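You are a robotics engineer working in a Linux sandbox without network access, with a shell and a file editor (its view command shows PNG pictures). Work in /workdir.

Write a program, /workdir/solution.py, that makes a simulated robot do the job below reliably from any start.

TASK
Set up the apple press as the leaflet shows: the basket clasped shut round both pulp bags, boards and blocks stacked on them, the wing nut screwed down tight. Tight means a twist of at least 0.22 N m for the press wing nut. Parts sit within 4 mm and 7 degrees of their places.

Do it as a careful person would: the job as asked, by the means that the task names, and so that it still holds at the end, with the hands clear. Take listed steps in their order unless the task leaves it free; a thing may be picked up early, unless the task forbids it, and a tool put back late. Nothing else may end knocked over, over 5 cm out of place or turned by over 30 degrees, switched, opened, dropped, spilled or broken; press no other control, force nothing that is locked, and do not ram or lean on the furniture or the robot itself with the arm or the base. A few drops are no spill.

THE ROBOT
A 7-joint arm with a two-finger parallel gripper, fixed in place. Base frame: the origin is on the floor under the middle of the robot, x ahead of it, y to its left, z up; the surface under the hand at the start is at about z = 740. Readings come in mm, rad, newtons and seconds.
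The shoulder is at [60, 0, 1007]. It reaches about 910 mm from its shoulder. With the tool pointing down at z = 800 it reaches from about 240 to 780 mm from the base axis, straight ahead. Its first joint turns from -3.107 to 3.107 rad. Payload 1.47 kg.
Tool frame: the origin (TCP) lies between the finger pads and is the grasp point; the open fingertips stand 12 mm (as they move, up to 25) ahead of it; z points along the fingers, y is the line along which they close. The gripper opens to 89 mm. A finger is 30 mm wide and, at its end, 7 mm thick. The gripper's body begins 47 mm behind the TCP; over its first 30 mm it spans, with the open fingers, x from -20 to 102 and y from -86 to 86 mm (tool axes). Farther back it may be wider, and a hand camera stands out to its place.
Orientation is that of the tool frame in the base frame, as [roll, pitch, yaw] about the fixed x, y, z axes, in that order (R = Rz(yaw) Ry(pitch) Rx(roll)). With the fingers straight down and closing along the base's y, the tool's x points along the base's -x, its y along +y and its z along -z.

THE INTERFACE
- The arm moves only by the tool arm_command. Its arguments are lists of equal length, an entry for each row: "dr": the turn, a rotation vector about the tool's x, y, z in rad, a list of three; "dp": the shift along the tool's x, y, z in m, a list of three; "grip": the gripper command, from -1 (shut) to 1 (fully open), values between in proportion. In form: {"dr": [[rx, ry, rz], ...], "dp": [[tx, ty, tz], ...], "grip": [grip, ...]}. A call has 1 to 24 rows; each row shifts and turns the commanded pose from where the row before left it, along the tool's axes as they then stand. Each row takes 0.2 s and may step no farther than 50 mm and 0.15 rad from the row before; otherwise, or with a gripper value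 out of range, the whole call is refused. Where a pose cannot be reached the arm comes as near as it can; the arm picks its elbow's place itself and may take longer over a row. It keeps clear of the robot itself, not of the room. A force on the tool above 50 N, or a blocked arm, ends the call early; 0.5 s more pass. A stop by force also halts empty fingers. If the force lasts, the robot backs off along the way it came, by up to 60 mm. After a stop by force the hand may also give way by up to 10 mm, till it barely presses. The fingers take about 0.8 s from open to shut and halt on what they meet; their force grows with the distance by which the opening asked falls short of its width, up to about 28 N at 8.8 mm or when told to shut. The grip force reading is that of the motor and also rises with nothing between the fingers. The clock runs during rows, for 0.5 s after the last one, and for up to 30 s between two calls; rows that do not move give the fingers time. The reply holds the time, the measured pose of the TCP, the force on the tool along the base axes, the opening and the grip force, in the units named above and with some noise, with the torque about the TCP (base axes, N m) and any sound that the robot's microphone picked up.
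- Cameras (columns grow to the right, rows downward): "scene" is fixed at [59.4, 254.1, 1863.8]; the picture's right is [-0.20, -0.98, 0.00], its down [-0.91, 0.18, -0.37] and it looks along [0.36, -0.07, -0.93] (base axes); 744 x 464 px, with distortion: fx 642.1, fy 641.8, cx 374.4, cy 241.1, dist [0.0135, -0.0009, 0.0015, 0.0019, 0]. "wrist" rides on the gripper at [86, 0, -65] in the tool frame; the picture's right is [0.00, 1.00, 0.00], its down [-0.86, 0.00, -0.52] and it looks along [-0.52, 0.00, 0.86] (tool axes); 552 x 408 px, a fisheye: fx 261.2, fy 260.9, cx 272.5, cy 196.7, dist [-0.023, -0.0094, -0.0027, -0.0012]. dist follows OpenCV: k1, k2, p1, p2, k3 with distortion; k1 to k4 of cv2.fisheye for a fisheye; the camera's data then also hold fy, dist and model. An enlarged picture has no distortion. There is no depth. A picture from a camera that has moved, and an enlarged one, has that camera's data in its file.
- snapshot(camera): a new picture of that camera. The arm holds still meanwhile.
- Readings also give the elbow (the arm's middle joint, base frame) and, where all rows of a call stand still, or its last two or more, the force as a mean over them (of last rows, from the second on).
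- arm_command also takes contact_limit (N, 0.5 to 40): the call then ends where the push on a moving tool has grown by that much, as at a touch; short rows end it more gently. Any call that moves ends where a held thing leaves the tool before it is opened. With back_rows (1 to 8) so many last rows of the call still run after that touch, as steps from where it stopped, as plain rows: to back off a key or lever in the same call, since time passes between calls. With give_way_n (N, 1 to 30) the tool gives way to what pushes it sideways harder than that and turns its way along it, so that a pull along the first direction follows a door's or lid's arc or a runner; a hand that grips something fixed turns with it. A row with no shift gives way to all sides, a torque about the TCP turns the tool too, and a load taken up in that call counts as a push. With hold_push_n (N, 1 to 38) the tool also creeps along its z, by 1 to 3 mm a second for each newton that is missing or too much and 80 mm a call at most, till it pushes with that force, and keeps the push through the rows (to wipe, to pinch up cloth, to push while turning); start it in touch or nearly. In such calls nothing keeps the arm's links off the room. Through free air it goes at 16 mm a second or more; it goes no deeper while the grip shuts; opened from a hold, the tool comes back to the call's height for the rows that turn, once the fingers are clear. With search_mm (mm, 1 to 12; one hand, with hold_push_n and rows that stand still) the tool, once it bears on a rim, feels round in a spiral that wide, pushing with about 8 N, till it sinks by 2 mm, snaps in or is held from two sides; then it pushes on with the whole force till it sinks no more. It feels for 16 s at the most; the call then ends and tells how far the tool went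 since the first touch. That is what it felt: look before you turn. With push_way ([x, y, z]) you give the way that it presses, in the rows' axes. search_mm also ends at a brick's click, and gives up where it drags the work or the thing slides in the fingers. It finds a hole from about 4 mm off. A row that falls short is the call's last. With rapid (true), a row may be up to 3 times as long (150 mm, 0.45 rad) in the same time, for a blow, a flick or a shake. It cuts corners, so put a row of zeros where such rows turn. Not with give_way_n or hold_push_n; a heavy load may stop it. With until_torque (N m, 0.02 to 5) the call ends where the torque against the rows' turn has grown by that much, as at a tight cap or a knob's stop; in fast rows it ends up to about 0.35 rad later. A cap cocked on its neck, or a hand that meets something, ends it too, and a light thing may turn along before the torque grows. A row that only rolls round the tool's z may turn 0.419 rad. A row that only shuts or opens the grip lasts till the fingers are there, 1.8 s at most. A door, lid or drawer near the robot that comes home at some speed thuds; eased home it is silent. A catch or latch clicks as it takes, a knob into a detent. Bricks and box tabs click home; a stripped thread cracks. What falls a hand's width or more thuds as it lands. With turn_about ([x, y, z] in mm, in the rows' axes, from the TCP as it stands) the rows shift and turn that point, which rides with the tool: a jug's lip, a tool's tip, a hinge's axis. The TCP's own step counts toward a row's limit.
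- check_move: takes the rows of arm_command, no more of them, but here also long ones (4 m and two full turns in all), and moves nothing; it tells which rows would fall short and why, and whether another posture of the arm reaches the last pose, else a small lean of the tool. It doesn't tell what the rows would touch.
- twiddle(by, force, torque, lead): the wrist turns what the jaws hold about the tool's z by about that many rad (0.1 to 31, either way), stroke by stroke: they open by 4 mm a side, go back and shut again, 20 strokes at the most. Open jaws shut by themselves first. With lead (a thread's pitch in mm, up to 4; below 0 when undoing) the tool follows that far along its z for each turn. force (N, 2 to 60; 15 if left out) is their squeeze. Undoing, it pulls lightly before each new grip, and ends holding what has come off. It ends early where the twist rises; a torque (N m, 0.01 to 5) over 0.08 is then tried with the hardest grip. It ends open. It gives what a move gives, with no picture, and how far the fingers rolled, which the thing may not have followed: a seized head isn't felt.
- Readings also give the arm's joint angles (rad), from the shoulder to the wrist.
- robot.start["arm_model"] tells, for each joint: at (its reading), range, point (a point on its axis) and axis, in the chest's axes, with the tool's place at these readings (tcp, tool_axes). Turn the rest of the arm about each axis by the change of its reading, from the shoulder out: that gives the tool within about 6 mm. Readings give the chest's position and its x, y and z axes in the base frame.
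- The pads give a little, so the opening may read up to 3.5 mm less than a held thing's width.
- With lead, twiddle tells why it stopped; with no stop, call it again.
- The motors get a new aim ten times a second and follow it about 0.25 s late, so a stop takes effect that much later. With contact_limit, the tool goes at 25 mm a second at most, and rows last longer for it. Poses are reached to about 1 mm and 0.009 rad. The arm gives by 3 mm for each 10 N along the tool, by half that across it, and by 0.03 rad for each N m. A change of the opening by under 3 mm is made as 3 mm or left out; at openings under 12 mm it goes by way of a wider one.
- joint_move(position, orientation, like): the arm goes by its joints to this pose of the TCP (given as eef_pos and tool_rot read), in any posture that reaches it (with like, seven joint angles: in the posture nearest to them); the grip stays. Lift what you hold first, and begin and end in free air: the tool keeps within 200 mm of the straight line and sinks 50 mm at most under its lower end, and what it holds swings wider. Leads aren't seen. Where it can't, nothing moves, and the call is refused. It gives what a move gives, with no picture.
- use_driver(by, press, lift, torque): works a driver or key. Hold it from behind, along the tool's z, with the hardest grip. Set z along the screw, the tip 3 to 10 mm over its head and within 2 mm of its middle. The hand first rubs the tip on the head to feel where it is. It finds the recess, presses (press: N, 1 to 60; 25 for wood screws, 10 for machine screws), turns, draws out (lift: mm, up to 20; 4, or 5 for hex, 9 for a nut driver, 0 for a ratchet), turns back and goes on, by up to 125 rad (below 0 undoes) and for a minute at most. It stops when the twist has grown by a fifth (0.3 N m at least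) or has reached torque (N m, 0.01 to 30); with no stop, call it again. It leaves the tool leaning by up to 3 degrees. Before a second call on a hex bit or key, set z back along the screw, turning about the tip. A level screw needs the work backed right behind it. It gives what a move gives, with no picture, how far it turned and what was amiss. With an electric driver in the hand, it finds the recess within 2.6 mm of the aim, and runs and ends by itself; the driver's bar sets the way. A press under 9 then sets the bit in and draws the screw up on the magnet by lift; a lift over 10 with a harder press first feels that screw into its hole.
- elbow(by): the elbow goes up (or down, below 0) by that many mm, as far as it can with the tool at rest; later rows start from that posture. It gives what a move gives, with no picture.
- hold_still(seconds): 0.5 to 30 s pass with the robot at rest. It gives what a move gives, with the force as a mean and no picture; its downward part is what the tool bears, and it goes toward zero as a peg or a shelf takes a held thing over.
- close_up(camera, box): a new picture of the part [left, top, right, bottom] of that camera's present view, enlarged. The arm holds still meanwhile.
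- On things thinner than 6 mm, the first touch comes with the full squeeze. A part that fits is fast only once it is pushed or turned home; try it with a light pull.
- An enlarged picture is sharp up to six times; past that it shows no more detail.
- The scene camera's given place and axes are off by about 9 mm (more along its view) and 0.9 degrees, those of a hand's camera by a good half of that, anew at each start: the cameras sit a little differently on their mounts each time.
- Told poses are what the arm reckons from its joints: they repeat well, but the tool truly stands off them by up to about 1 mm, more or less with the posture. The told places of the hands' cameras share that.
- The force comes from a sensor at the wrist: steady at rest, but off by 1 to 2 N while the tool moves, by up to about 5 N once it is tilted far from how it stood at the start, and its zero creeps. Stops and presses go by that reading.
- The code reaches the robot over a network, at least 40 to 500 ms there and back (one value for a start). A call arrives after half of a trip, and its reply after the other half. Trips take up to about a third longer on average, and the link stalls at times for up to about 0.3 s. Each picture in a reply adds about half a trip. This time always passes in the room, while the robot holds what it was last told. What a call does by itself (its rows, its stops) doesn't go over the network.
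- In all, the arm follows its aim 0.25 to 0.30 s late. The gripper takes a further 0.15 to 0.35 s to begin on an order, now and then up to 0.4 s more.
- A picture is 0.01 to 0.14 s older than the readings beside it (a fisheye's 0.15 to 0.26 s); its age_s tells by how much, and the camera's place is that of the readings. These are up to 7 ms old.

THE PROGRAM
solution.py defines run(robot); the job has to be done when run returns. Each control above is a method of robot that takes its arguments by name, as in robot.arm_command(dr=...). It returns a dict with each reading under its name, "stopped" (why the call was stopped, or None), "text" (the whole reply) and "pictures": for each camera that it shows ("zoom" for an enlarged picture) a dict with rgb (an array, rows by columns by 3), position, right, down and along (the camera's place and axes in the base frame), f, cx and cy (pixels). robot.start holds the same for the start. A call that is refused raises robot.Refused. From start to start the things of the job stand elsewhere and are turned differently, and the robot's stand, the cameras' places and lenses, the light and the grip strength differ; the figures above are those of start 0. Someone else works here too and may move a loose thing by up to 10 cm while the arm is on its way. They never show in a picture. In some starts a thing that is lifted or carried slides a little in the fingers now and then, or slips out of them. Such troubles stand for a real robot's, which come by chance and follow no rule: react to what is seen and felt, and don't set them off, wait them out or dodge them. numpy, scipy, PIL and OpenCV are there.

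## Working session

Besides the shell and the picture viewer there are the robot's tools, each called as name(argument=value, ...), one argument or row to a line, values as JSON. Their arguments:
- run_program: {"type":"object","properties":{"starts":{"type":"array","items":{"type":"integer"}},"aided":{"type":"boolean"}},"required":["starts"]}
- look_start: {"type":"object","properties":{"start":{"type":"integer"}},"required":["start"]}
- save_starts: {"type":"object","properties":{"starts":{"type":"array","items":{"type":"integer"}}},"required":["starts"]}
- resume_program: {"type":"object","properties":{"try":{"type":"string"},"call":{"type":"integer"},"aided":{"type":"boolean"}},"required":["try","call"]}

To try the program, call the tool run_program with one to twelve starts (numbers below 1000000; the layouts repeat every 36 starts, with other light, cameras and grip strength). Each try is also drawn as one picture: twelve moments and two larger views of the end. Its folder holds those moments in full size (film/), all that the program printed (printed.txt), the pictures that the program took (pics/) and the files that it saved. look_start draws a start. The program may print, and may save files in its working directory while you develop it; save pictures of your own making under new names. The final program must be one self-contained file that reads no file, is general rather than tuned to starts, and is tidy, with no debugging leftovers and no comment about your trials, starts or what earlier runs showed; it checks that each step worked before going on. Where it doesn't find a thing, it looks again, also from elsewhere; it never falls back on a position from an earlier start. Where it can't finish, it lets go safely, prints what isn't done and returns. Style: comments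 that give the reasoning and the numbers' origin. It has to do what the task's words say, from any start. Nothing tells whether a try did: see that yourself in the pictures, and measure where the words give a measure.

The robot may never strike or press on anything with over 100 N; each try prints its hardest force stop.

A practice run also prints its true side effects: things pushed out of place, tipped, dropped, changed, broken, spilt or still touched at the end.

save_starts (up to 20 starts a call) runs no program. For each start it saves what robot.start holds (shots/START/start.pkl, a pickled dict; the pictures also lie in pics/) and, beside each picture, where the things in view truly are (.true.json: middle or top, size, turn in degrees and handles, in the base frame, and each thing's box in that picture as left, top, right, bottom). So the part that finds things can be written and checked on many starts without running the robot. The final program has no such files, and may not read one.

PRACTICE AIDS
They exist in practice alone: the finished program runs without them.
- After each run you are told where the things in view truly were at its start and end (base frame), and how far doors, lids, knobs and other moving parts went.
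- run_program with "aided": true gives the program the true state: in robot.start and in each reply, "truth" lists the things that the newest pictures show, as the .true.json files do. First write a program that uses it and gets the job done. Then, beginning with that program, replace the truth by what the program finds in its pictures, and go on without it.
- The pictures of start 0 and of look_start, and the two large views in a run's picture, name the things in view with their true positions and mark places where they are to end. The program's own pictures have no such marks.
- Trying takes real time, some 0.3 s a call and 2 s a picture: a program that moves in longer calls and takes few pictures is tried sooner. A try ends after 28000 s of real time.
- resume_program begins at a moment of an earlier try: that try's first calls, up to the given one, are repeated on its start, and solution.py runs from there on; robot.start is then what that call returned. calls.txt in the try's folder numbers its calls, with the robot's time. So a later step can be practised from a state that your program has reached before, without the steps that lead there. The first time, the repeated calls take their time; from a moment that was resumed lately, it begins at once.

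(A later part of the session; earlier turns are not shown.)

```bash
cd /workdir; cat src/c_vision.py src/d_arm.py
```

```text
from a_geometry import *  # build: drop


# ---------------------------------------------------------------- pictures and model fitting

class View:
    """A picture of the hand camera with its lens and the camera pose that the robot told."""

    def __init__(self, picture):
        self.rgb = picture["rgb"]
        axes = np.array([picture["right"], picture["down"], picture["along"]]).T
        self.told = pose(picture["position"], Rotation.from_matrix(axes).as_matrix())
        self.f, self.fy = picture["f"], picture.get("fy", picture["f"])
        self.centre = np.array([picture["cx"], picture["cy"]])
        self.fisheye = picture["dist"] if picture.get("model") == "fisheye" else None
        self.covered = np.zeros(self.rgb.shape[:2], np.uint8)
        # Logarithms make edges equally strong in light and shade; the offset tames grain in the dark.
        log = np.log(cv2.GaussianBlur(self.rgb.astype(np.float32), (0, 0), 0.8) + 12)
        self.tones = np.dstack([log.mean(2), 2 * (log[..., 0] - log[..., 1]), 2 * (log[..., 2] - log[..., 1])])

    def pixels(self, points):
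        """Where points, given in the camera's frame, show in the picture."""
        if self.fisheye is None:
            scale = 1 / np.maximum(points[:, 2], 1e-3)
        else:
            r = np.maximum(np.hypot(points[:, 0], points[:, 1]), 1e-9)
            angle = np.arctan2(r, points[:, 2])
            bent = np.minimum(angle, 1.3) ** 2
            scale = angle * (1 + bent * np.polyval(self.fisheye[::-1], bent)) / r
        return points[:, :2] * scale[:, None] * (self.f, self.fy) + self.centre

    def holds(self, pixels, margin=4):
        """Which pixels lie in the picture and are not covered by the hand."""
        height, width = self.rgb.shape[:2]
        inside = ((pixels > margin) & (pixels < np.array([width, height]) - 1 - margin)).all(1)
        if self.fisheye is not None:
            # The fisheye's image circle ends a little over 1 rad off its axis.
            inside &= norm(pixels - self.centre, axis=1) < self.f
        column, row = pixels[inside].astype(int).T
        inside[inside] = self.covered[row, column] == 0
        return inside

    def silhouette(self, solids, T):
        """A mask of convex solids, given by their corners, at T in the camera's frame."""
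        mask = np.zeros(self.rgb.shape[:2], np.uint8)
        shares = np.linspace(0, 1, 12)[:, None, None, None]
        for corners in solids:
            if len(corners) <= 24:
                # Long edges bend in the fisheye or pass behind the camera, so points along them count too.
                corners = (shares * corners[:, None] + (1 - shares) * corners).reshape(-1, 3)
            points = apply(T, corners)
            pixels = self.pixels(points[points[:, 2] > 2]).clip(-4000, 4000)
            if len(pixels):
                cv2.fillConvexPoly(mask, cv2.convexHull(np.round(pixels).astype(np.int32)), 1)
        return mask


class Edges:
    """A shape's visible edge points in one view, and the picture's edge strength across each of them.

    T is the shape's pose in the camera's frame; screens are (shape, pose) pairs that may hide it;
    reach is how far to each side of an edge the picture is read, in mm.
    """

    def __init__(self, view, shape, T, screens, reach):
        seen, outline = shape.visible(inv(T)[:3, 3])
        at = apply(T, shape.points[seen])
        self.view, self.expected = view, shape.weight[seen].sum()
        pixels = view.pixels(at)
        along = view.pixels(apply(T, shape.points[seen] + 0.1 * shape.along[seen])) - pixels
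        scale = view.f / norm(at, axis=1)
        stretch = norm(along, axis=1) / (0.1 * scale)
        keep = view.holds(pixels) & (stretch > 0.2)
        for screen, U in screens:
            keep[keep] = ~screen.hides(inv(U)[:3, 3], apply(inv(U), at[keep]))
        seen, outline, self.pixels, self.scale = seen[keep], outline[keep], pixels[keep], scale[keep]
        self.points, self.weight = shape.points[seen], shape.weight[seen] * np.minimum(stretch[keep], 1)
        if not len(seen):
            return
        along = along[keep] / norm(along[keep], axis=1)[:, None]
        across = np.c_[-along[:, 1], along[:, 0]]
        outward = view.pixels(apply(T, self.points + 0.1 * (shape.side1 + shape.side2)[seen])) - self.pixels
        self.across = across * np.where((outward * across).sum(1) < 0, -1, 1)[:, None]
        self.span = int(np.ceil(max(3, reach * np.median(self.scale))))
        offsets = np.arange(-self.span - 2, self.span + 3)
        profile = 0
        for aside in (-2, 0, 2):
            spots = (self.pixels + aside * along)[:, None] + offsets[None, :, None] * self.across[:, None]
            profile = profile + cv2.remap(view.tones, spots.astype(np.float32), None, cv2.INTER_LINEAR,
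                                          borderMode=cv2.BORDER_REPLICATE) / 3
        drop = (profile[:, :-2] - profile[:, 2:]) / 2
        size = norm(drop, axis=2) + 1e-6
        # An outline counts less where the colour changes the wrong way round for its material.
        tone = shape.tone[seen] * outline[:, None]
        agree = (drop * tone[:, None]).sum(2) / size
        trust = np.where(tone.any(1)[:, None], np.clip(0.5 + agree, 0.1, 1), 0.8)[:, 1:-1]
        before, size, after = size[:, :-2], size[:, 1:-1], size[:, 2:]
        # Saturating at about twice the grain keeps one strong edge from outweighing many faint ones.
        self.strength = ((size >= before) & (size > after)) * trust * size ** 2 / (size ** 2 + 0.03 ** 2)
        self.size = size
        self.offset = offsets[2:-2] + np.clip(0.5 * (before - after) / np.minimum(before - 2 * size + after, -1e-9), -0.5, 0.5)

    def shifts(self, T):
        """How many pixels outward each point lies with the shape at T instead."""
        return ((self.view.pixels(apply(T, self.points)) - self.pixels) * self.across).sum(1)

    def nearest(self, width):
        """Offset in pixels and strength of the best edge within about width mm of each point."""
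        width = np.maximum(width * self.scale, 1.0)[:, None]
        pull = self.strength * self.size ** 0.25 * np.exp(-0.5 * (self.offset / width) ** 2)
        best = np.arange(len(pull)), pull.argmax(1)
        return self.offset[best], self.strength[best]

    def support(self):
        """The weight of the points that lie on an edge of the picture, to half a millimetre or a pixel."""
        width = np.maximum(0.5 * self.scale, 1.0)[:, None]
        return self.weight @ (self.strength * np.exp(-0.5 * (self.offset / width) ** 2)).max(1)


class Fit:
    """Matches shapes to pictures by moving some parameters x, which start at 0.

    Each term is (view, shape, place, screens): place(x) is the shape's pose in that camera's frame.
    spread tells how far each parameter may be off; reach how far that may move an edge, in mm.
    A random search over the edge strengths picks the right edges, then least squares settles on them.
    """

    def __init__(self, terms, spread, reach):
        self.terms, self.spread = terms, np.asarray(spread, float)
        self.x = np.zeros(len(spread))
        self.support, self.count, self.shown = 0.0, 0.0, 0.0
        self.error = self.spread.copy()
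        for share in (1.0, 0.4) if reach > 3 else (1.0,):
            self._search(reach * share, share)
        for width in (0.9, 0.6, 0.5):
            self._settle(width)
        found = [edges for edges, _ in self._read(1.5)]
        if found:
            self.count = sum(edges.weight.sum() for edges in found)
            self.support = sum(edges.support() for edges in found) / self.count
            self.shown = self.count / sum(edges.expected for edges in found)

    def _read(self, reach):
        """Each term's edges and how they move, in pixels per spread of each parameter."""
        read = []
        for view, shape, place, screens in self.terms:
            edges = Edges(view, shape, place(self.x), screens, reach)
            if len(edges.points):
                slopes = [edges.shifts(place(self.x + 0.01 * step)) * 100 for step in np.diag(self.spread)]
                read.append((edges, np.array(slopes).T))
        return read

    def _search(self, reach, share):
        read = self._read(reach)
        if not read:
            return
        total = sum(edges.weight.sum() for edges, _ in read)
        chance = np.random.default_rng(0)
        size = len(self.x)
        best = np.zeros((1, size))
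        for narrowing in (1, 0.6, 0.35, 0.2, 0.1):
            tries = np.r_[best, best[chance.integers(len(best), size=700)]
                          + share * narrowing * chance.normal(size=(700, size))]
            score = -0.004 * ((tries + self.x / self.spread) ** 2).sum(1)
            for edges, slopes in read:
                blur = max(0.8, 0.2 * reach * narrowing * np.median(edges.scale))
                steps = np.arange(-edges.span, edges.span + 1)
                bell = np.exp(-0.5 * ((steps[:, None] - steps) / blur) ** 2).astype(np.float32)
                gain = np.pad(np.minimum(edges.strength.astype(np.float32) @ bell, 1), ((0, 0), (1, 1)))
                column = np.clip(np.rint(tries @ slopes.T).astype(int) + edges.span + 1, 0, 2 * edges.span + 2)
                score += gain[np.arange(len(gain)), column] @ edges.weight / total
            best = tries[np.argsort(-score)[:20]]
        self.x = self.x + best[0] * self.spread

    def _settle(self, width):
        slopes, misses, weights, widths = [], [], [], []
        for edges, slope in self._read(3 * width):
            offset, strength = edges.nearest(width)
            slopes.append(slope / edges.scale[:, None])
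            misses.append(offset / edges.scale)
            weights.append(edges.weight * strength)
            widths.append(np.maximum(width, 1 / edges.scale))
        if not slopes:
            return
        slopes, misses, weights, widths = map(np.concatenate, (slopes, misses, weights, widths))
        step = np.zeros(len(self.x))
        for _ in range(5):
            # Neighbouring points err alike, so each counts as a measurement good to only 0.7 mm.
            weight = weights / (1 + ((misses - slopes @ step) / widths) ** 2) ** 2 / 0.7 ** 2
            normal = slopes.T @ (slopes * weight[:, None]) + np.eye(len(step))
            step = np.linalg.solve(normal, slopes.T @ (weight * misses) - self.x / self.spread)
        self.x = self.x + step * self.spread
        self.error = np.sqrt(np.diag(inv(normal))) * self.spread
from b_parts import *  # build: drop
from c_vision import *  # build: drop


# ---------------------------------------------------------------- the arm

FULL_GAP = 88.8


def pointing(yaw, tilt=0.0):
    """A tool orientation with the camera's side toward yaw and the fingers tilted that way from straight down."""
    return (pose(turn=(0, 0, yaw)) @ pose(turn=(np.pi, 0, 0)) @ pose(turn=(0, tilt, 0)))[:3, :3]


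def heading(T):
    """The yaw and tilt of a tool pose."""
    yaw = np.arctan2(T[0, 1], -T[1, 1])
    return yaw, np.arctan2(T[:2, 2] @ (np.cos(yaw), np.sin(yaw)), -T[2, 2])


class Reach:
    """Inverse kinematics from the robot's own description of its joints."""

    def __init__(self, start):
        model = start["arm_model"]
        chest = pose(start["chest position"], np.array(start["chest axes"]).T)
        self.at, self.range = np.array(model["at"]), np.array(model["range"])
        self.point, self.axis = apply(chest, model["point"]), np.array(model["axis"]) @ chest[:3, :3].T
        self.axis /= norm(self.axis, axis=1)[:, None]
        self.tool = chest @ pose(model["tcp"], Rotation.from_matrix(np.array(model["tool_axes"]).T).as_matrix())
        self.shoulder = self.point[0]

    def bearing(self, place):
        return np.arctan2(place[1] - self.shoulder[1], place[0] - self.shoulder[0])

    def _forward(self, joints):
        T, axes, points = np.eye(4), [], []
        turns = Rotation.from_rotvec(self.axis * (joints - self.at)[:, None]).as_matrix()
        for point, axis, turn in zip(self.point, self.axis, turns):
            axes.append(T[:3, :3] @ axis)
            points.append(apply(T, point))
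            T = T @ pose(point - turn @ point, turn)
        T = T @ self.tool
        # Places are scaled by 300 mm, the arm's link length, to weigh as much as turns.
        return T, np.r_[np.cross(axes, T[:3, 3] - np.array(points)).T / 300, np.array(axes).T]

    def slack(self, T):
        """How much of the arm's length is left: the wrist lies 247 mm behind the TCP and 76 mm aside,
        and upper arm and forearm stretch to 649 mm."""
        way = T[:3, 3] - 247 * T[:3, 2] - self.shoulder
        ahead = way @ T[:3, 2]
        return 649 - np.hypot(ahead, norm(way - ahead * T[:3, 2]) - 76)

    def joints(self, T, margin=0.12):
        """The elbow-up posture that reaches T with every joint that far inside its range, or None."""
        if self.slack(T) < 8:
            return None
        bearing = self.bearing(T[:3, 3] - 247 * T[:3, 2])
        joints = np.array([bearing, 0.2, 0, 1.7, 0, 1.4, wrap(bearing - heading(T)[0])])
        for _ in range(40):
            now, slopes = self._forward(joints)
            miss = np.r_[(T[:3, 3] - now[:3, 3]) / 300, turn_of(T @ inv(now))]
            if norm(miss) < 0.002:
                inside = (joints > self.range[:, 0] + margin) & (joints < self.range[:, 1] - margin)
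                return joints if inside.all() and joints[3] < 2.9 else None
            # Leaving the upper arm's roll at 0 keeps the elbow straight above the line to the wrist.
            slopes[:, 2] = 0
            step = slopes.T @ np.linalg.solve(slopes @ slopes.T + 1e-3 * np.eye(6), miss)
            joints += step * min(1, 0.5 / np.abs(step).max())
        return None


class Arm:
    """Moves the tool to poses in the base frame and keeps the latest readings.

    Rows count from the commanded pose, while the joints land on steps of about 1 mm and 0.009 rad.
    So the commanded pose is kept as aim; counting from the measured one would add two such errors.
    """

    def __init__(self, robot):
        self.robot, self.reach = robot, Reach(robot.start)
        self.grip = 1.0
        self._read(robot.start)
        self.aim = self.T

    def _read(self, reply):
        self.T = pose(reply["eef_pos"], Rotation.from_euler("xyz", reply["tool_rot"]).as_matrix())
        self.gap, self.joints = reply["finger_gap"], np.array(reply["joint angles"])
        self.force, self.torque = np.array(reply.get("mean force", reply["ft_force"])), np.array(reply["ft_torque"])
        self.stopped = reply["stopped"]
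        LOG("   ", reply["time"], self.T[:3, 3], "F", self.force, "T", self.torque * 100, "gap", self.gap, "q3,7", self.joints[[2, 6]], (self.stopped or "")[:80], {k: v for k, v in reply.items() if k not in KNOWN and not k.startswith("stopped")} or "")  # build: drop
        return self.stopped

    def _arrived(self, aim):
        """Keeps aim as the commanded pose, unless the tool was stopped or has been led elsewhere."""
        off = inv(aim) @ self.T
        astray = norm(off[:3, 3]) > 2 or norm(turn_of(off)) > 0.02
        self.aim = self.T if self.stopped or astray else aim

    def rows(self, moves, **options):
        """Runs rows, each a pose relative to the one before; returns why they were stopped, or None."""
        for k in range(0, len(moves), 24):
            some = moves[k:k + 24]
            self._read(self.robot.arm_command(dr=[turn_of(move).tolist() for move in some],
                                              dp=[(move[:3, 3] / 1000).tolist() for move in some],
                                              grip=[self.grip] * len(some), **options))
            self._arrived(functools.reduce(np.matmul, some, self.aim))
            if self.stopped:
                break
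        return self.stopped

    def go(self, *goals, step=30.0, turn=0.12, rest=1, **options):
        """Goes straight through the poses, at most step mm and turn rad a row, then rests for some rows."""
        path = [self.aim]
        for goal in goals:
            here = path[-1]
            count = int(max(norm(goal[:3, 3] - here[:3, 3]) / step, norm(turn_of(inv(here) @ goal)) / turn)) + 1
            path += [between(here, goal, (k + 1) / count) for k in range(count)]
        return self.rows([inv(a) @ b for a, b in zip(path, path[1:])] + [np.eye(4)] * rest, **options)

    def move(self, by, **options):
        return self.go(shifted(self.aim, by), **options)

    def rest(self, seconds=0.5):
        self._read(self.robot.hold_still(seconds=seconds))

    def jaws(self, gap):
        """Opens to gap mm; 0 grips with full force. Returns the opening reached."""
        self.grip = float(np.clip(2 * gap / FULL_GAP - 1, -1, 1))
        self.rows([np.eye(4)] * 3)
        return self.gap

    def swing(self, T):
        """Goes by the joints to T in the elbow-up posture; returns whether it could."""
        joints = self.reach.joints(T, 0.02)
        if joints is None:
            return False
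        angles = Rotation.from_matrix(T[:3, :3]).as_euler("xyz")
        try:
            self._read(self.robot.joint_move(position=T[:3, 3].tolist(), orientation=angles.tolist(), like=joints.tolist()))
        except self.robot.Refused as refusal:  # build: plain
            LOG("refused", refusal)  # build: drop
            return False
        self._arrived(T)
        return not self.stopped
```

```bash
cd /workdir; cat src/e_eyes.py src/f_find.py
```

```text
from d_arm import *  # build: drop


# ---------------------------------------------------------------- the hand camera

WOOD, IRON, BLACK, STEEL, BARE = range(5)
TABLE = 740.0


def ramp(value, none, full):
    return np.clip((value - none) / (full - none), 0, 1)


def table_colour(view, like=None):
    """The usual tones of the table round the spot under a camera: of all that shows there, or all like that."""
    around = np.mgrid[-240:241:10, -240:241:10].reshape(2, -1).T + view.T[:2, 3]
    pixels = view.pixels(apply(inv(view.T), level(around[norm(around, axis=1) > 330], TABLE)))
    column, row = pixels[view.holds(pixels)].astype(int).T
    tones = view.tones[row, column]
    if like is not None:
        tones = tones[norm(tones[:, 1:] - like[1:], axis=1) < 0.15]
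    return np.median(tones, axis=0) if len(tones) > 100 else like


def materials(view, bare):
    """Per pixel, how far it looks like each material, judged against the bare table's tones."""
    light, red, blue = np.moveaxis(view.tones - bare, 2, 0)
    # In these units bags are 0.4 warmer than the table and wood 0.5 to 1; red paint is 0.8 redder or
    # more and the boards 0.5; the plate is 0.8 darker and, unlike a shadow, 0.35 cooler.
    warm, iron = red - blue, ramp(red, 0.55, 0.8)
    cool = ramp(warm, -0.08, -0.22)
    return np.dstack([ramp(warm, 0.12, 0.3) * (1 - iron), iron, ramp(light, -0.3, -0.55) * cool,
                      np.maximum(cool, ramp(light, 0.2, 0.35) * (warm < 0.15)) * (light > -0.4),
                      ramp(np.abs(warm + 0.04), 0.3, 0.2)]).astype(np.float32)


def term(view, shape, place, screens=()):
    """A Fit term from poses in the base frame: place(x) for the shape, (shape, pose) pairs for the screens."""
    back = inv(view.T)
    return view, shape, lambda x: back @ place(x), [(other, back @ U) for other, U in screens]


def settle(views, shape, T, others=(), slide=4.0, twist=5.0, rise=0.01):
    """Fits a thing that rests on a level support, within about slide mm, twist degrees and rise mm: (pose, Fit)."""
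    pivot = apply(T, shape.middle)

    def moved(x):
        return nudged(T, pivot, x[:3], (0, 0, rad(x[3])))

    fit = Fit([term(view, shape, moved, others) for view in views], [slide, slide, rise, twist],
              2.5 * max(slide, rad(twist) * shape.radius / 2))
    return moved(fit.x), fit


class Eyes:
    """Takes pictures with the hand camera and learns how it truly sits on its mount."""

    def __init__(self, robot, arm):
        self.robot, self.arm = robot, arm
        self.mount = inv(arm.T) @ View(robot.start["pictures"]["wrist"]).told
        self.nudge, self.bare, self.fingers = np.eye(4), None, []
        self.first = self._view(robot.start["pictures"]["wrist"])
        self.bare = table_colour(self.first)

    def _view(self, picture):
        view = View(picture)
        view.tool, view.gap = view.told @ inv(self.mount), self.arm.gap
        view.number = KEEP(picture, view.gap)  # build: drop
        return self.frame(view)

    def frame(self, view):
        """Gives a view its true camera pose as far as known, a mask of what the hand covers, and its materials."""
        fingers, palm = jaws(view.gap)
        view.T = view.told @ self.nudge
        view.covered = cv2.dilate(view.silhouette(fingers + palm, inv(self.mount @ self.nudge)), np.ones((7, 7)))
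        view.materials = materials(view, self.bare if view.fisheye is None else table_colour(view, self.bare))
        return view

    def look(self):
        return self._view(self.robot.snapshot(camera="wrist")["pictures"]["wrist"])

    def zoom(self, points):
        """An enlarged picture of points in the base frame, with a border of 12 fisheye pixels."""
        size = np.array(self.first.rgb.shape[1::-1])
        pixels = self.first.pixels(apply(inv(self.arm.T @ self.mount @ self.nudge), points)).clip(0, size)
        # Enlarging is sharp up to six times, that is down to a box of 92 pixels.
        half = np.clip(np.ptp(pixels, axis=0).max() / 2 + 12, 46, 180)
        middle = ((pixels.min(0) + pixels.max(0)) / 2).clip(half, size - half)
        return self._view(self.robot.close_up(camera="wrist", box=np.r_[middle - half, middle + half].astype(int).tolist())
                          ["pictures"]["zoom"])

    def facing(self, target, yaw, tilt, distance):
        """The tool pose that has the target in the middle of the picture, that far from the camera."""
        R = pointing(yaw, tilt)
        return pose(target - R @ apply(self.mount, (0, 0, distance)), R)

    def _finger_terms(self, nudge):
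        return [(view, shape, lambda x: inv(self.mount @ nudge(x)), ()) for view, shape in self.fingers]

    def calibrate_on_fingers(self):
        """Finds the camera's place on the hand from the fingers at three openings."""
        for gap in (16, 44, FULL_GAP):
            fingers, palm = jaws(self.arm.jaws(gap))
            view = self.zoom(apply(self.arm.T, np.concatenate(fingers)))
            view.covered[:] = 0
            self.fingers.append((view, Shape([(layer, DARK) for layer in fingers], fillers=palm, step=1.5)))
        # The mount is off by about 5 mm and half a degree; along the view it may be several times that.
        starts = [pose((0, 0, z)) for z in (-21, -14, -7, 0, 7, 14, 21)]
        fits = [Fit(self._finger_terms(lambda x: start @ pose(x[:3], x[3:])), [4, 4, 4, 0.006, 0.006, 0.006], 12)
                for start in starts]
        start, fit = max(zip(starts, fits), key=lambda entry: entry[1].support)
        self.nudge = start @ pose(fit.x[:3], fit.x[3:])
        LOG("fingers", self.nudge[:3, 3], turn_of(self.nudge) * 200, f"{fit.support:.2f}")  # build: drop

    def calibrate_on_pan(self, views, T):
        """Finds the camera's turn from views of the pan from several sides; returns the pan's pose and the Fit."""
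        for share in (1.0, 0.3):
            nudge, start = self.nudge, T

            def turned(x):
                # Turning about the fingertips leaves what they have shown untouched.
                return nudge @ nudged(np.eye(4), apply(inv(self.mount @ nudge), 20 * UP), x[:3], x[3:6])

            def moved(x):
                return shifted(start, x[6:9]) @ flat(0, 0, 0, x[9])

            terms = [(view, SHAPE["pan"], lambda x, view=view: inv(view.told @ turned(x)) @ moved(x), ()) for view in views]
            spread = share * np.array([0.6, 0.6, 1.5, 0.01, 0.01, 0.01, 3, 3, 2, 0.04])
            fit = Fit(terms + self._finger_terms(turned), spread, 10 * share)
            self.nudge, T = turned(fit.x), moved(fit.x)
        LOG("pan", self.nudge[:3, 3], turn_of(self.nudge) * 200, T[:3, 3], f"{np.degrees(yaw_of(T)):.1f} {fit.support:.2f}")  # build: drop
        return T, fit
from e_eyes import *  # build: drop


# ---------------------------------------------------------------- finding things

MATERIAL = dict(pan=IRON, basket=WOOD, bag=WOOD, holder=WOOD, board=WOOD, nut=IRON, plate=BLACK, block=WOOD, clasp=STEEL)
CELL = 2.5


class Thing:
    """Something on the table; a clasp also knows the holder that it stands in."""

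    def __init__(self, kind, T, holder=None):
        self.kind, self.shape, self.T, self.holder = kind, SHAPE[kind], T, holder

    @property
    def middle(self):
        return apply(self.T, self.shape.middle)

    @property
    def bulk(self):
        return PAN_BULK if self.kind == "pan" else self.shape, self.T


def slices(shape, rest):
    """(height, mask) for cuts through a resting shape, near its top and foot if it is tall, round its middle."""
    corners, middle = apply(rest, shape.corners), apply(rest, shape.middle)
    half = int(norm((corners - middle)[:, :2], axis=1).max() / CELL) + 5
    grid = np.mgrid[-half:half + 1, -half:half + 1].reshape(2, -1).T * CELL + middle[:2]
    heights = np.arange(corners[:, 2].min() + 1, corners[:, 2].max(), 2.0)
    masks = np.zeros((len(heights), len(grid)), np.float32)
    for mask, height in zip(masks, heights):
        points = apply(inv(rest), level(grid, height))
        for faces in shape.faces:
            mask[(points @ faces[:, :3].T + faces[:, 3]).max(1) < 0] = 1
    broad = np.flatnonzero(masks.sum(1) > 0.6 * masks.sum(1).max())
    ends = (broad[0], broad[-1]) if broad[-1] - broad[0] > 12 else (broad[-1],)
    return [(heights[k], masks[k].reshape(2 * half + 1, -1)) for k in ends]


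class Chart:
    """What several views agree to lie over each cell of a patch of the table, at any height."""

    def __init__(self, views, table, low, high):
        self.views, self.table, self.low = views, table, np.array(low, float)
        self.size = tuple(((np.array(high) - low) / CELL).astype(int))
        self.grid = np.indices(self.size).reshape(2, -1).T * CELL + self.low
        self.layers, self.region = {}, np.ones(self.size, bool)

    def keep_to_table(self):
        """Limits the search to the largest bare area, with the gaps that things on it leave filled in."""
        bare = cv2.morphologyEx((self.layer(0)[..., BARE] > 0.6).astype(np.uint8), cv2.MORPH_OPEN, np.ones((7, 7)))
        _, labels, stats, _ = cv2.connectedComponentsWithStats(bare)
        top = np.pad(labels == 1 + stats[1:, cv2.CC_STAT_AREA].argmax(), 50)
        # A closing by 110 mm spans the pan.
        grown = cv2.distanceTransform((~top).astype(np.uint8), cv2.DIST_L2, 5) < 110 / CELL
        self.region = (cv2.distanceTransform(grown.astype(np.uint8), cv2.DIST_L2, 5) > 105 / CELL)[50:-50, 50:-50]

    def leave_out(self, pan, stands):
        """Leaves out the pan, and what lies under or behind the stands, where print and shadows mimic parts."""
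        self.region &= (norm(self.grid - pan.T[:2, 3], axis=1) > 92).reshape(self.size)
        for stand in stands:
            local = apply(inv(stand.T), level(self.grid, self.table))[:, :2]
            behind = local[:, 1] > 0 if inv(stand.T)[1, 3] < 0 else local[:, 1] < 194
            self.region &= ~(behind & (np.abs(local[:, 0]) < 230)).reshape(self.size)

    def layer(self, height):
        """The materials at that height over the table; steep, near views count most, since they see tops."""
        height = 5 * round(height / 5)
        if height not in self.layers:
            total, weights = 0, 1e-3
            for view in self.views:
                points = level(self.grid, self.table + height)
                pixels = view.pixels(apply(inv(view.T), points))
                steep = (view.T[2, 3] - points[:, 2]) / norm(points - view.T[:3, 3], axis=1)
                weight = (view.holds(pixels) * steep ** 6).reshape(*self.size, 1).astype(np.float32)
                column, row = np.rint(pixels).astype(int).clip(0, np.array(view.rgb.shape[1::-1]) - 1).T
                total = total + weight * view.materials[row, column].reshape(*self.size, -1)
                weights = weights + weight
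            self.layers[height] = total / weights
        return self.layers[height]

    def candidates(self, kind, rest, count):
        """The best poses for a kind of thing: its material inside its outline, and not round it."""
        shape = PAN_BULK if kind == "pan" else SHAPE[kind]
        cuts, yaws = slices(shape, rest), range(0, 360, 8)
        scores = np.zeros((len(yaws), *self.size), np.float32)
        for height, inside in cuts:
            ring = cv2.dilate(inside, cv2.getStructuringElement(cv2.MORPH_ELLIPSE, (7, 7))) - inside
            pattern = (inside / inside.sum() - 0.8 * ring / ring.sum()) / len(cuts)
            layer = self.layer(height)[..., MATERIAL[kind]].copy()
            for score, yaw in zip(scores, yaws):
                turned = cv2.warpAffine(pattern, cv2.getRotationMatrix2D((len(pattern) // 2,) * 2, yaw, 1), pattern.shape)
                score += cv2.filter2D(layer, -1, turned, borderType=cv2.BORDER_CONSTANT)
        best, found = scores.max(0), []
        peaks = np.argwhere((best == cv2.dilate(best, np.ones((9, 9)))) & (best > 0.25) & self.region)
        for i, j in sorted(peaks.tolist(), key=lambda peak: -best[peak[0], peak[1]])[:count]:
            turned = flat(0, 0, self.table, rad(yaws[scores[:, i, j].argmax()])) @ rest
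            place = self.low + CELL * np.array([i, j]) - apply(turned, shape.middle)[:2]
            found.append(shifted(turned, (*place, 0)))
        return found


def contrast(thing, views, known):
    """The share of a thing's silhouette that shows its material, less the share of a rim round it."""
    sums = np.zeros((2, 2))
    for view in views:
        inside = view.silhouette(thing.bulk[0].solids, inv(view.T) @ thing.T)
        width = 2 * int(np.ceil(6 * view.f / norm(thing.middle - view.T[:3, 3]))) + 1
        rim = cv2.dilate(inside, np.ones((width, width))) - cv2.dilate(inside, np.ones((3, 3)))
        for other in known:
            if norm(other.middle - thing.middle) < 250:
                rim[view.silhouette(other.bulk[0].solids, inv(view.T) @ other.T) > 0] = 0
        for total, mask in zip(sums, (inside, rim)):
            values = view.materials[mask > view.covered, MATERIAL[thing.kind]]
            total += values.sum(), len(values)
    return (sums[:, 0] / (sums[:, 1] + 1)) @ (1, -1)


def rate(thing, views, known, **play):
    """Settles a thing on the edges in the views and tells how well it matches: over 1 if true, under 0.8 if not."""
    thing.T, fit = settle(views, thing.shape, thing.T, [other.bulk for other in known], **play)
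    thing.why = contrast(thing, views, known), fit.support, fit.shown  # build: drop
    return contrast(thing, views, known) + 0.7 * fit.support


def steepest(views, place, count):
    """The views that show a place most nearly from above."""
    showing = [view for view in views if view.holds(view.pixels(apply(inv(view.T), [place])))[0]]
    return sorted(showing, key=lambda view: norm(view.T[:2, 3] - place[:2]))[:count]


def crowded(thing, others, depth):
    """Whether a thing would lie that deep in one of the others."""
    return (any(norm(thing.middle - other.middle) < 15 for other in others)
            or clearance(thing.shape, thing.T, [other.bulk for other in others]) < -depth)


def pick_out(chart, wanted, known):
    """Things whose colour and edges both match and that lie clear of the known ones and of each other.

    wanted holds (kind, how many, the poses in which it may rest) triples.
    """
    rated = []
    for kind, count, rests in wanted:
        for T in [T for rest in rests for T in chart.candidates(kind, rest, 20)]:
            thing = Thing(kind, T)
            views = steepest(chart.views, thing.middle, 3)
            if views and not crowded(thing, known, 8) and contrast(thing, views, known) > 0.25:
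                rated.append((rate(thing, views, known), thing))
    found, left = [], {kind: count for kind, count, _ in wanted}
    for rating, thing in sorted(rated, key=lambda entry: -entry[0]):
        if not crowded(thing, known + found, 3):
            LOG("  found" if left[thing.kind] and rating > 0.8 else "  passed", thing.kind, thing.middle, f"{np.degrees(yaw_of(thing.T)):.0f} lean {np.degrees(lean_of(thing.T)):.0f}", np.array(thing.why) * 100, round(rating, 2)) if rating > 0.65 else 0  # build: drop
            if left[thing.kind] and rating > 0.8:
                left[thing.kind] -= 1
                found.append(thing)
    return found


def line_maps(view, blur):
    """For eight directions, how much more the edges near each pixel run that way than any other."""
    dx, dy = (cv2.Sobel(view.tones, cv2.CV_32F, *order) / 8 for order in ((1, 0), (0, 1)))
    doubled = cv2.GaussianBlur(np.dstack([(dx * dx - dy * dy).sum(2), 2 * (dx * dy).sum(2)]), (0, 0), 1.5)
    size = norm(doubled, axis=2)
    # Saturating low lets the faint rim of a foot plate count as much as print.
    strength = size / (size + 0.01 ** 2) * view.holds(np.indices(size.shape)[::-1].reshape(2, -1).T, 8).reshape(size.shape)
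    angle = np.arctan2(doubled[..., 1], doubled[..., 0])
    maps = np.array([strength * np.maximum(0, -np.cos(angle - k * np.pi / 4)) ** 4 for k in range(8)], np.float32)
    return np.array([cv2.GaussianBlur(one, (0, 0), blur) for one in maps - maps.mean(0)])


def line_scores(views, maps, places, table):
    """For each (x, y, yaw) of a stand, how well the rims of its board and foot run along edges of the pictures."""
    rims = np.array([[(-210, 0, 2), (-210, 150, 264), (210, 150, 264), (210, 0, 2), (-210, 0, 2)],
                     [(-210, 0, 2), (-210, 194, 2), (210, 194, 2), (210, 0, 2), (-210, 0, 2)]], float)
    runs = np.diff(rims, axis=1).reshape(-1, 3)
    points = np.concatenate([rims[:, :-1].reshape(-1, 3) + share * runs for share in np.arange(0.1, 1, 0.16)])
    along = np.tile(runs / 200, (6, 1))
    cos, sin = np.cos(places[:, 2:]), np.sin(places[:, 2:])
    ends = [np.dstack([p[:, 0] * cos - p[:, 1] * sin + places[:, :1], p[:, 0] * sin + p[:, 1] * cos + places[:, 1:2],
                       p[:, 2] + table + 0 * cos]).reshape(-1, 3) for p in (points, points + along)]
    total = 0
    for view, lines in zip(views, maps):
        first, second = (view.pixels(apply(inv(view.T), end)) for end in ends)
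        direction = np.rint(np.arctan2(*(second - first).T[::-1]) * 8 / np.pi).astype(int) % 8
        column, row = first.astype(int).clip(0, np.array(lines.shape[:0:-1]) - 1).T
        total = total + lines[direction, row, column] * view.holds(first)
    return total.reshape(len(places), -1).mean(1)


def find_stands(chart, views):
    """The two leaflet stands, which have the table's colour and so are found by their long edges alone."""
    shape, chance, found = SHAPE["stand"], np.random.default_rng(0), []
    spots = chart.grid.reshape(*chart.size, 2)[::10, ::10][chart.region[::10, ::10]]
    spots = spots[norm(spots, axis=1) > 600]
    maps = {blur: [line_maps(view, blur) for view in views] for blur in (6, 4, 2.5, 1.5)}
    for _ in range(2):
        places = np.array([(*spot - apply(flat(0, 0, 0, yaw), shape.middle)[:2], yaw)
                           for spot in spots for yaw in rad(np.arange(0, 360, 6))])
        for blur, spread, keep in ((6, 0, 600), (4, 12, 300), (2.5, 6, 100), (1.5, 3, 16)):
            if spread:
                places = np.repeat(places, 20, axis=0)
                places += chance.normal(size=places.shape) * spread * np.array([1, 1, 0.005])
            scores = np.concatenate([line_scores(views, maps[blur], batch, chart.table)
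                                     for batch in np.array_split(places, len(places) // 2000 + 1)])
            places = places[np.argsort(-scores)]
            # One survivor per neighbourhood keeps the candidates diverse.
            places = places[np.sort(np.unique(np.round(places / (50, 50, 0.25)), axis=0, return_index=True)[1])[:keep]]
        T, fit = max((settle(views, shape, flat(x, y, chart.table, yaw), slide=4, twist=1.5) for x, y, yaw in places),
                     key=lambda entry: entry[1].support * np.sqrt(entry[1].count))
        LOG("  stand", T[:3, 3], f"{np.degrees(yaw_of(T)):.0f} {fit.support:.2f} {fit.count:.0f}")  # build: drop
        found.append(Thing("stand", T))
        # Two stands cannot overlap, and searching beside the first keeps it from crowding out the second.
        spots = spots[norm(spots - found[0].middle[:2], axis=1) > 380]
    return found


def turn_of_keys(views, T):
    """The pan's pose turned so that its keys lie where the views show least of the red floor."""
    keys = level(np.c_[np.r_[-72:-51:3, 54:73:3], np.zeros(14)], 47)

    def redness(U):
        pixels = [view.pixels(apply(inv(view.T) @ U, keys)) for view in views]
        return np.mean([view.tones[row, column, :2].sum() for view, some in zip(views, pixels)
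                        for column, row in some[view.holds(some)].astype(int)])

    return min((T @ flat(0, 0, 0, yaw) for yaw in rad(np.arange(180))), key=redness)
```

```bash
cd /workdir; cat src/g_plan.py
```

```text
from f_find import *  # build: drop


# ---------------------------------------------------------------- grasps and ways

Grasp = collections.namedtuple("Grasp", "cost T width opening")
Plan = collections.namedtuple("Plan", "cost grasp goal drop")

LET_GO = 6.0  # mm by which the jaws open to let go
LIFT = 30.0  # mm straight up after a grasp: a clasp stands 20 deep in its holder


def grasp(cost, tip, yaw, tilt, width, play):
    """A grasp in the part's frame, from where the middle of the fingertips is once they have closed."""
    R = pointing(yaw, tilt)
    return Grasp(cost, pose(tip - fingertip(width) * R[:, 2], R), width, min(width + 2 * play, FULL_GAP))


def corner_grasp(cost, corner, yaw, tilt, width, play):
    """A slanting grasp from where the middle of the pads' leading corner is, which is rounded by 4 mm."""
    return grasp(cost, corner + pointing(yaw, tilt) @ (-11 * np.sign(tilt), 0, 4), yaw, tilt, width, play)


def pad_below(x, z, tilt, top):
    """The x of a 1 mm grid of pad points that lie under top, for a fingertip at x, z tilted toward +x."""
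    across, up = np.meshgrid(np.arange(-14.5, 15), np.arange(1.5, 38))
    low = z + across * np.sin(tilt) + up * np.cos(tilt) < top
    return (x + across * np.cos(tilt) - up * np.sin(tilt))[low]


@functools.cache
def grasps(kind):
    """The ways to hold a part. They tilt only within the fingers' plane, and cost more the less pad bears."""
    top, found = HEIGHT[kind], []
    tilts = rad([0, 8, -8, 15, -15, 22, -22, 30, -30, 38, -38, 45, -45, 52, -52, 60, -60])
    for side, tilt in itertools.product((1, -1), tilts):
        yaw, lowest, toward = (1 - side) * np.pi / 2, 15 * abs(np.sin(tilt)), side * np.sign(tilt)
        if kind == "basket":
            for off in rad([0, 21, -21, 42, -42]):
                tip = (-58 * np.sin(off), 58 * np.cos(off), top - 20)
                found.append(grasp(2 * off ** 2, tip, yaw + off, tilt, 10, 8))
        elif kind in ("bag", "board"):
            # The inner finger has to pass beside the spindle, so the grip is off the middle.
            r, depths, enough = (52, (14, 19), 380) if kind == "bag" else (53.2, (6, 8, 10), 210)
            for x, depth in itertools.product((-34, -29, -25, -21, 0, 21, 25, 29, 34), depths):
                touch = pad_below(x, top - depth, side * tilt, top)
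                near = np.abs(touch).min()
                width = np.sqrt(r ** 2 - near ** 2) - 8
                weak = (near / 14) ** 2 + 6 * max(0, 1 - (np.abs(touch) < 48).sum() / enough)
                found.append(grasp(weak, (x, 8 + width / 2, top - depth), yaw, tilt, width, 7))
        elif kind == "block":
            for x, height in itertools.product((-30, -26, 0, 26, 30), (8, 11, 13)):
                found.append(grasp((x / 40) ** 2 + height / 12, (x, 0, max(height, lowest + 2)), yaw, tilt, 24, 7))
        elif kind == "clasp":
            # By its edges, so that the camera sees both prongs. A corner grasp also takes it where it lies.
            if abs(tilt) < rad(25):
                found.append(grasp(0, (0, 0, top - 10), yaw, tilt, 20, 7))
            else:
                found.append(corner_grasp(3, (-2.5 * toward, 0, 38), yaw, tilt, 20, 7))
        elif kind == "plate" and abs(tilt) < rad(35) and side > 0:
            found += [grasp(4 * tilt ** 2, (0, 0, 6.5 + lowest), rad(a), tilt, 27.6, 7) for a in range(0, 360, 30)]
        elif kind == "nut" and abs(tilt) < rad(35):
            found.append(grasp(4 * tilt ** 2, (0, 0, max(7, lowest + 2)), yaw, tilt, 31, 7))
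    return found


@functools.cache
def slanting_grasps(kind):
    """Grasps with the jaws out of level, which hold only by edges but reach farther, to fetch a part nearer."""
    found = []
    for g, roll in itertools.product(grasps(kind), rad([8, -8, 16, -16, 24, -24])):
        tip = apply(g.T, fingertip(g.width) * UP)
        # The higher fingertip must still lie well under the part's top.
        if g.cost < 1.5 and tip[2] + (g.width / 2 + 7) * abs(np.sin(roll)) < HEIGHT[kind] - 5:
            T = nudged(g.T, tip, np.zeros(3), roll * np.cross(g.T[:3, 1], UP))
            found.append(Grasp(g.cost + 20 * roll ** 2, T, g.width + 14 * abs(roll), g.opening + 30 * abs(roll)))
    return found


def drop_for(g, goal, fixed, most):
    """How far above its goal a part has to be let go for the opening hand to keep 2 mm clear, or None."""
    def clear(drop):
        T = shifted(goal @ g.T, drop * UP)
        return all(clearance(hand(round(gap)), T, fixed, 2) >= 2 for gap in (g.width, g.width + LET_GO))

    if clear(0):
        return 0.0
    if not clear(most):
        return None
    low, high = 0.0, most
    while high - low > 1:
        low, high = (low, (low + high) / 2) if clear((low + high) / 2) else ((low + high) / 2, high)
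    return high


class Planner:
    """Finds grasps and ways among obstacles, given as (shape, pose) pairs, that the arm can follow."""

    def __init__(self, reach, table, obstacles):
        self.reach, self.table, self.obstacles = reach, table, obstacles
        # A map of heights in 5 mm cells, with everything grown sideways by two cells.
        top = np.full((520, 520), table, np.float32)
        for shape, T in obstacles:
            points = apply(T, shape.skin)
            np.maximum.at(top, self._cells(points), points[:, 2])
        self.top = cv2.dilate(top, cv2.getStructuringElement(cv2.MORPH_ELLIPSE, (5, 5)))

    @staticmethod
    def _cells(points):
        cells = (points[..., :2] / 5 + 260).astype(int).clip(0, 519)
        return cells[..., 0], cells[..., 1]

    def headroom(self, T, body):
        """How far the points of body, in the frame T, are above whatever lies under them."""
        points = apply(T, body)
        return (points[:, 2] - self.top[self._cells(points)]).min()

    def within_reach(self, T, lift=lambda T: 0):
        """T, raised by lift(T) and drawn in toward the shoulder as far as the arm needs; or None."""
        bearing = self.reach.bearing(T[:3, 3])
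        for inward in range(0, 300, 10):
            U = shifted(T, -inward * np.array([np.cos(bearing), np.sin(bearing), 0]))
            U = shifted(U, lift(U) * UP)
            if self.reach.slack(U) > 12 and self.reach.joints(U, 0.05) is not None:
                return U
        return None

    def perch(self, T, gap, height):
        """A pose in reach near T with the hand at least that high over the table and clear of all; or None."""
        body = hand(round(gap)).skin
        return self.within_reach(T, lambda U: max(0, 25 - self.headroom(U, body), self.table + height - apply(U, body)[:, 2].min()))

    def _strain(self, T, leeway):
        """A cost for holding the tool at T, or None if that or the pose leeway from it is out of reach."""
        if T[2, 2] > -0.47 or abs(T[2, 1]) > 0.45:
            return None
        joints = self.reach.joints(T)
        if joints is None or self.reach.joints(shifted(T, leeway)) is None:
            return None
        # A hand that leans back from its camera sees the work from above, which is better. It also
        # costs to stretch the arm, to straighten the wrist and to turn it near its end.
        tilt = heading(T)[1]
        return (tilt ** 2 * (1 if tilt > 0 else 3) + max(0, 40 - self.reach.slack(T)) / 15
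                + max(0, 0.3 - abs(joints[5])) * 6 + max(0, abs(joints[6]) - 2.4) * 2)

    def plan(self, thing, choice, goals, leeway, fixed, most_drop):
        """The best Plan to take a thing by a grasp of the choice and lower it to one of the goals, or None.

        It must also be able to hover leeway off the goal, among the fixed obstacles there.
        """
        best, options = None, []
        for g in choice:
            take = thing.T @ g.T
            if apply(take, hand(round(g.width)).corners)[:, 2].min() > self.table - 1:
                strain = self._strain(take, LIFT * UP)
                if strain is not None:
                    options.append((g.cost + strain, g, take))
        for cost, g, take in sorted(options, key=lambda option: option[0]):
            if best and cost >= best.cost:
                break
            room = min(clearance(hand(round(gap)), shifted(take, up * UP), self.obstacles, 12)
                       for gap, up in ((g.width, 0), (g.opening, 0), (g.opening, 20), (g.opening, 45)))
            for goal in goals if room > 2.5 else ():
                strain = self._strain(goal @ g.T, leeway)
                if strain is None or best and cost + 12 / room + strain >= best.cost + 1:
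                    continue
                drop = drop_for(g, goal, fixed, most_drop)
                if drop is not None:
                    total = cost + 12 / room - 1 + strain + 0.08 * drop
                    if best is None or total < best.cost:
                        best = Plan(total, g, goal, drop)
        return best

    def route(self, start, end, body, margin, height):
        """Poses about 20 mm apart from start to end, as low and short as can be, or None.

        The points of body keep margin over all obstacles and height over the table. The way leaves and
        arrives straight up and down where it has to. Low ways keep a fall short if a part slips out.
        """
        joints = [self.reach.joints(T, 0.02) for T in (start, end)]
        if joints[0] is None or joints[1] is None:
            return None
        # The wrist cannot turn round and round, so its angles at both ends tell which way to turn.
        change = joints[1] - joints[0]
        spin = change[0] - change[6] + wrap(heading(end)[0] - heading(start)[0] - change[0] + change[6])
        unspun = flat(0, 0, 0, -spin) @ end
        first, last = start[:2, 3], end[:2, 3]
        bends = [(first + last) / 2]
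        if norm(last - first) > 100:
            bends += [*arc(90, n=6, at=first)[1:], *arc(130, n=10, at=last)[1:], *arc(220, n=10, at=last)[1:]]
        ways = []
        for bend in bends:
            legs = norm(bend - first), norm(last - bend)
            count = int(max(sum(legs) / 20, abs(spin) / 0.12, norm(turn_of(inv(start) @ unspun)) / 0.12)) + 1
            way = []
            for share in np.linspace(0, 1, count + 1):
                T = flat(0, 0, 0, share * spin) @ between(start, unspun, share)
                T[:2, 3] = [np.interp(share * sum(legs), np.cumsum([0, *legs]), xs) for xs in zip(first, bend, last)]
                low = apply(T, body)[:, 2].min() - self.table
                way.append(shifted(T, max(margin - self.headroom(T, body), height - low) * UP))
            # Rising a step early and sinking a step late clears what lies between two poses.
            heights = np.array([T[2, 3] for T in way])
            heights = np.pad(heights, 1, "edge")[np.arange(count + 1)[:, None] + (0, 1, 2)].max(1)
            heights[[0, -1]] = np.maximum(heights[[0, -1]], (start[2, 3], end[2, 3]))
            for T, z in zip(way, heights):
                T[2, 3] = z
            length = sum(legs) + np.abs(np.diff([start[2, 3], *heights, end[2, 3]])).sum() / 2
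            ways.append((length * (heights.mean() - min(start[2, 3], end[2, 3]) + 120), way))
        for _, way in sorted(ways, key=lambda entry: entry[0]):
            if all(self.reach.slack(T) > 8 for T in way) and all(self.reach.joints(T, 0.02) is not None for T in way):
                return [*way, end]
        return None
```

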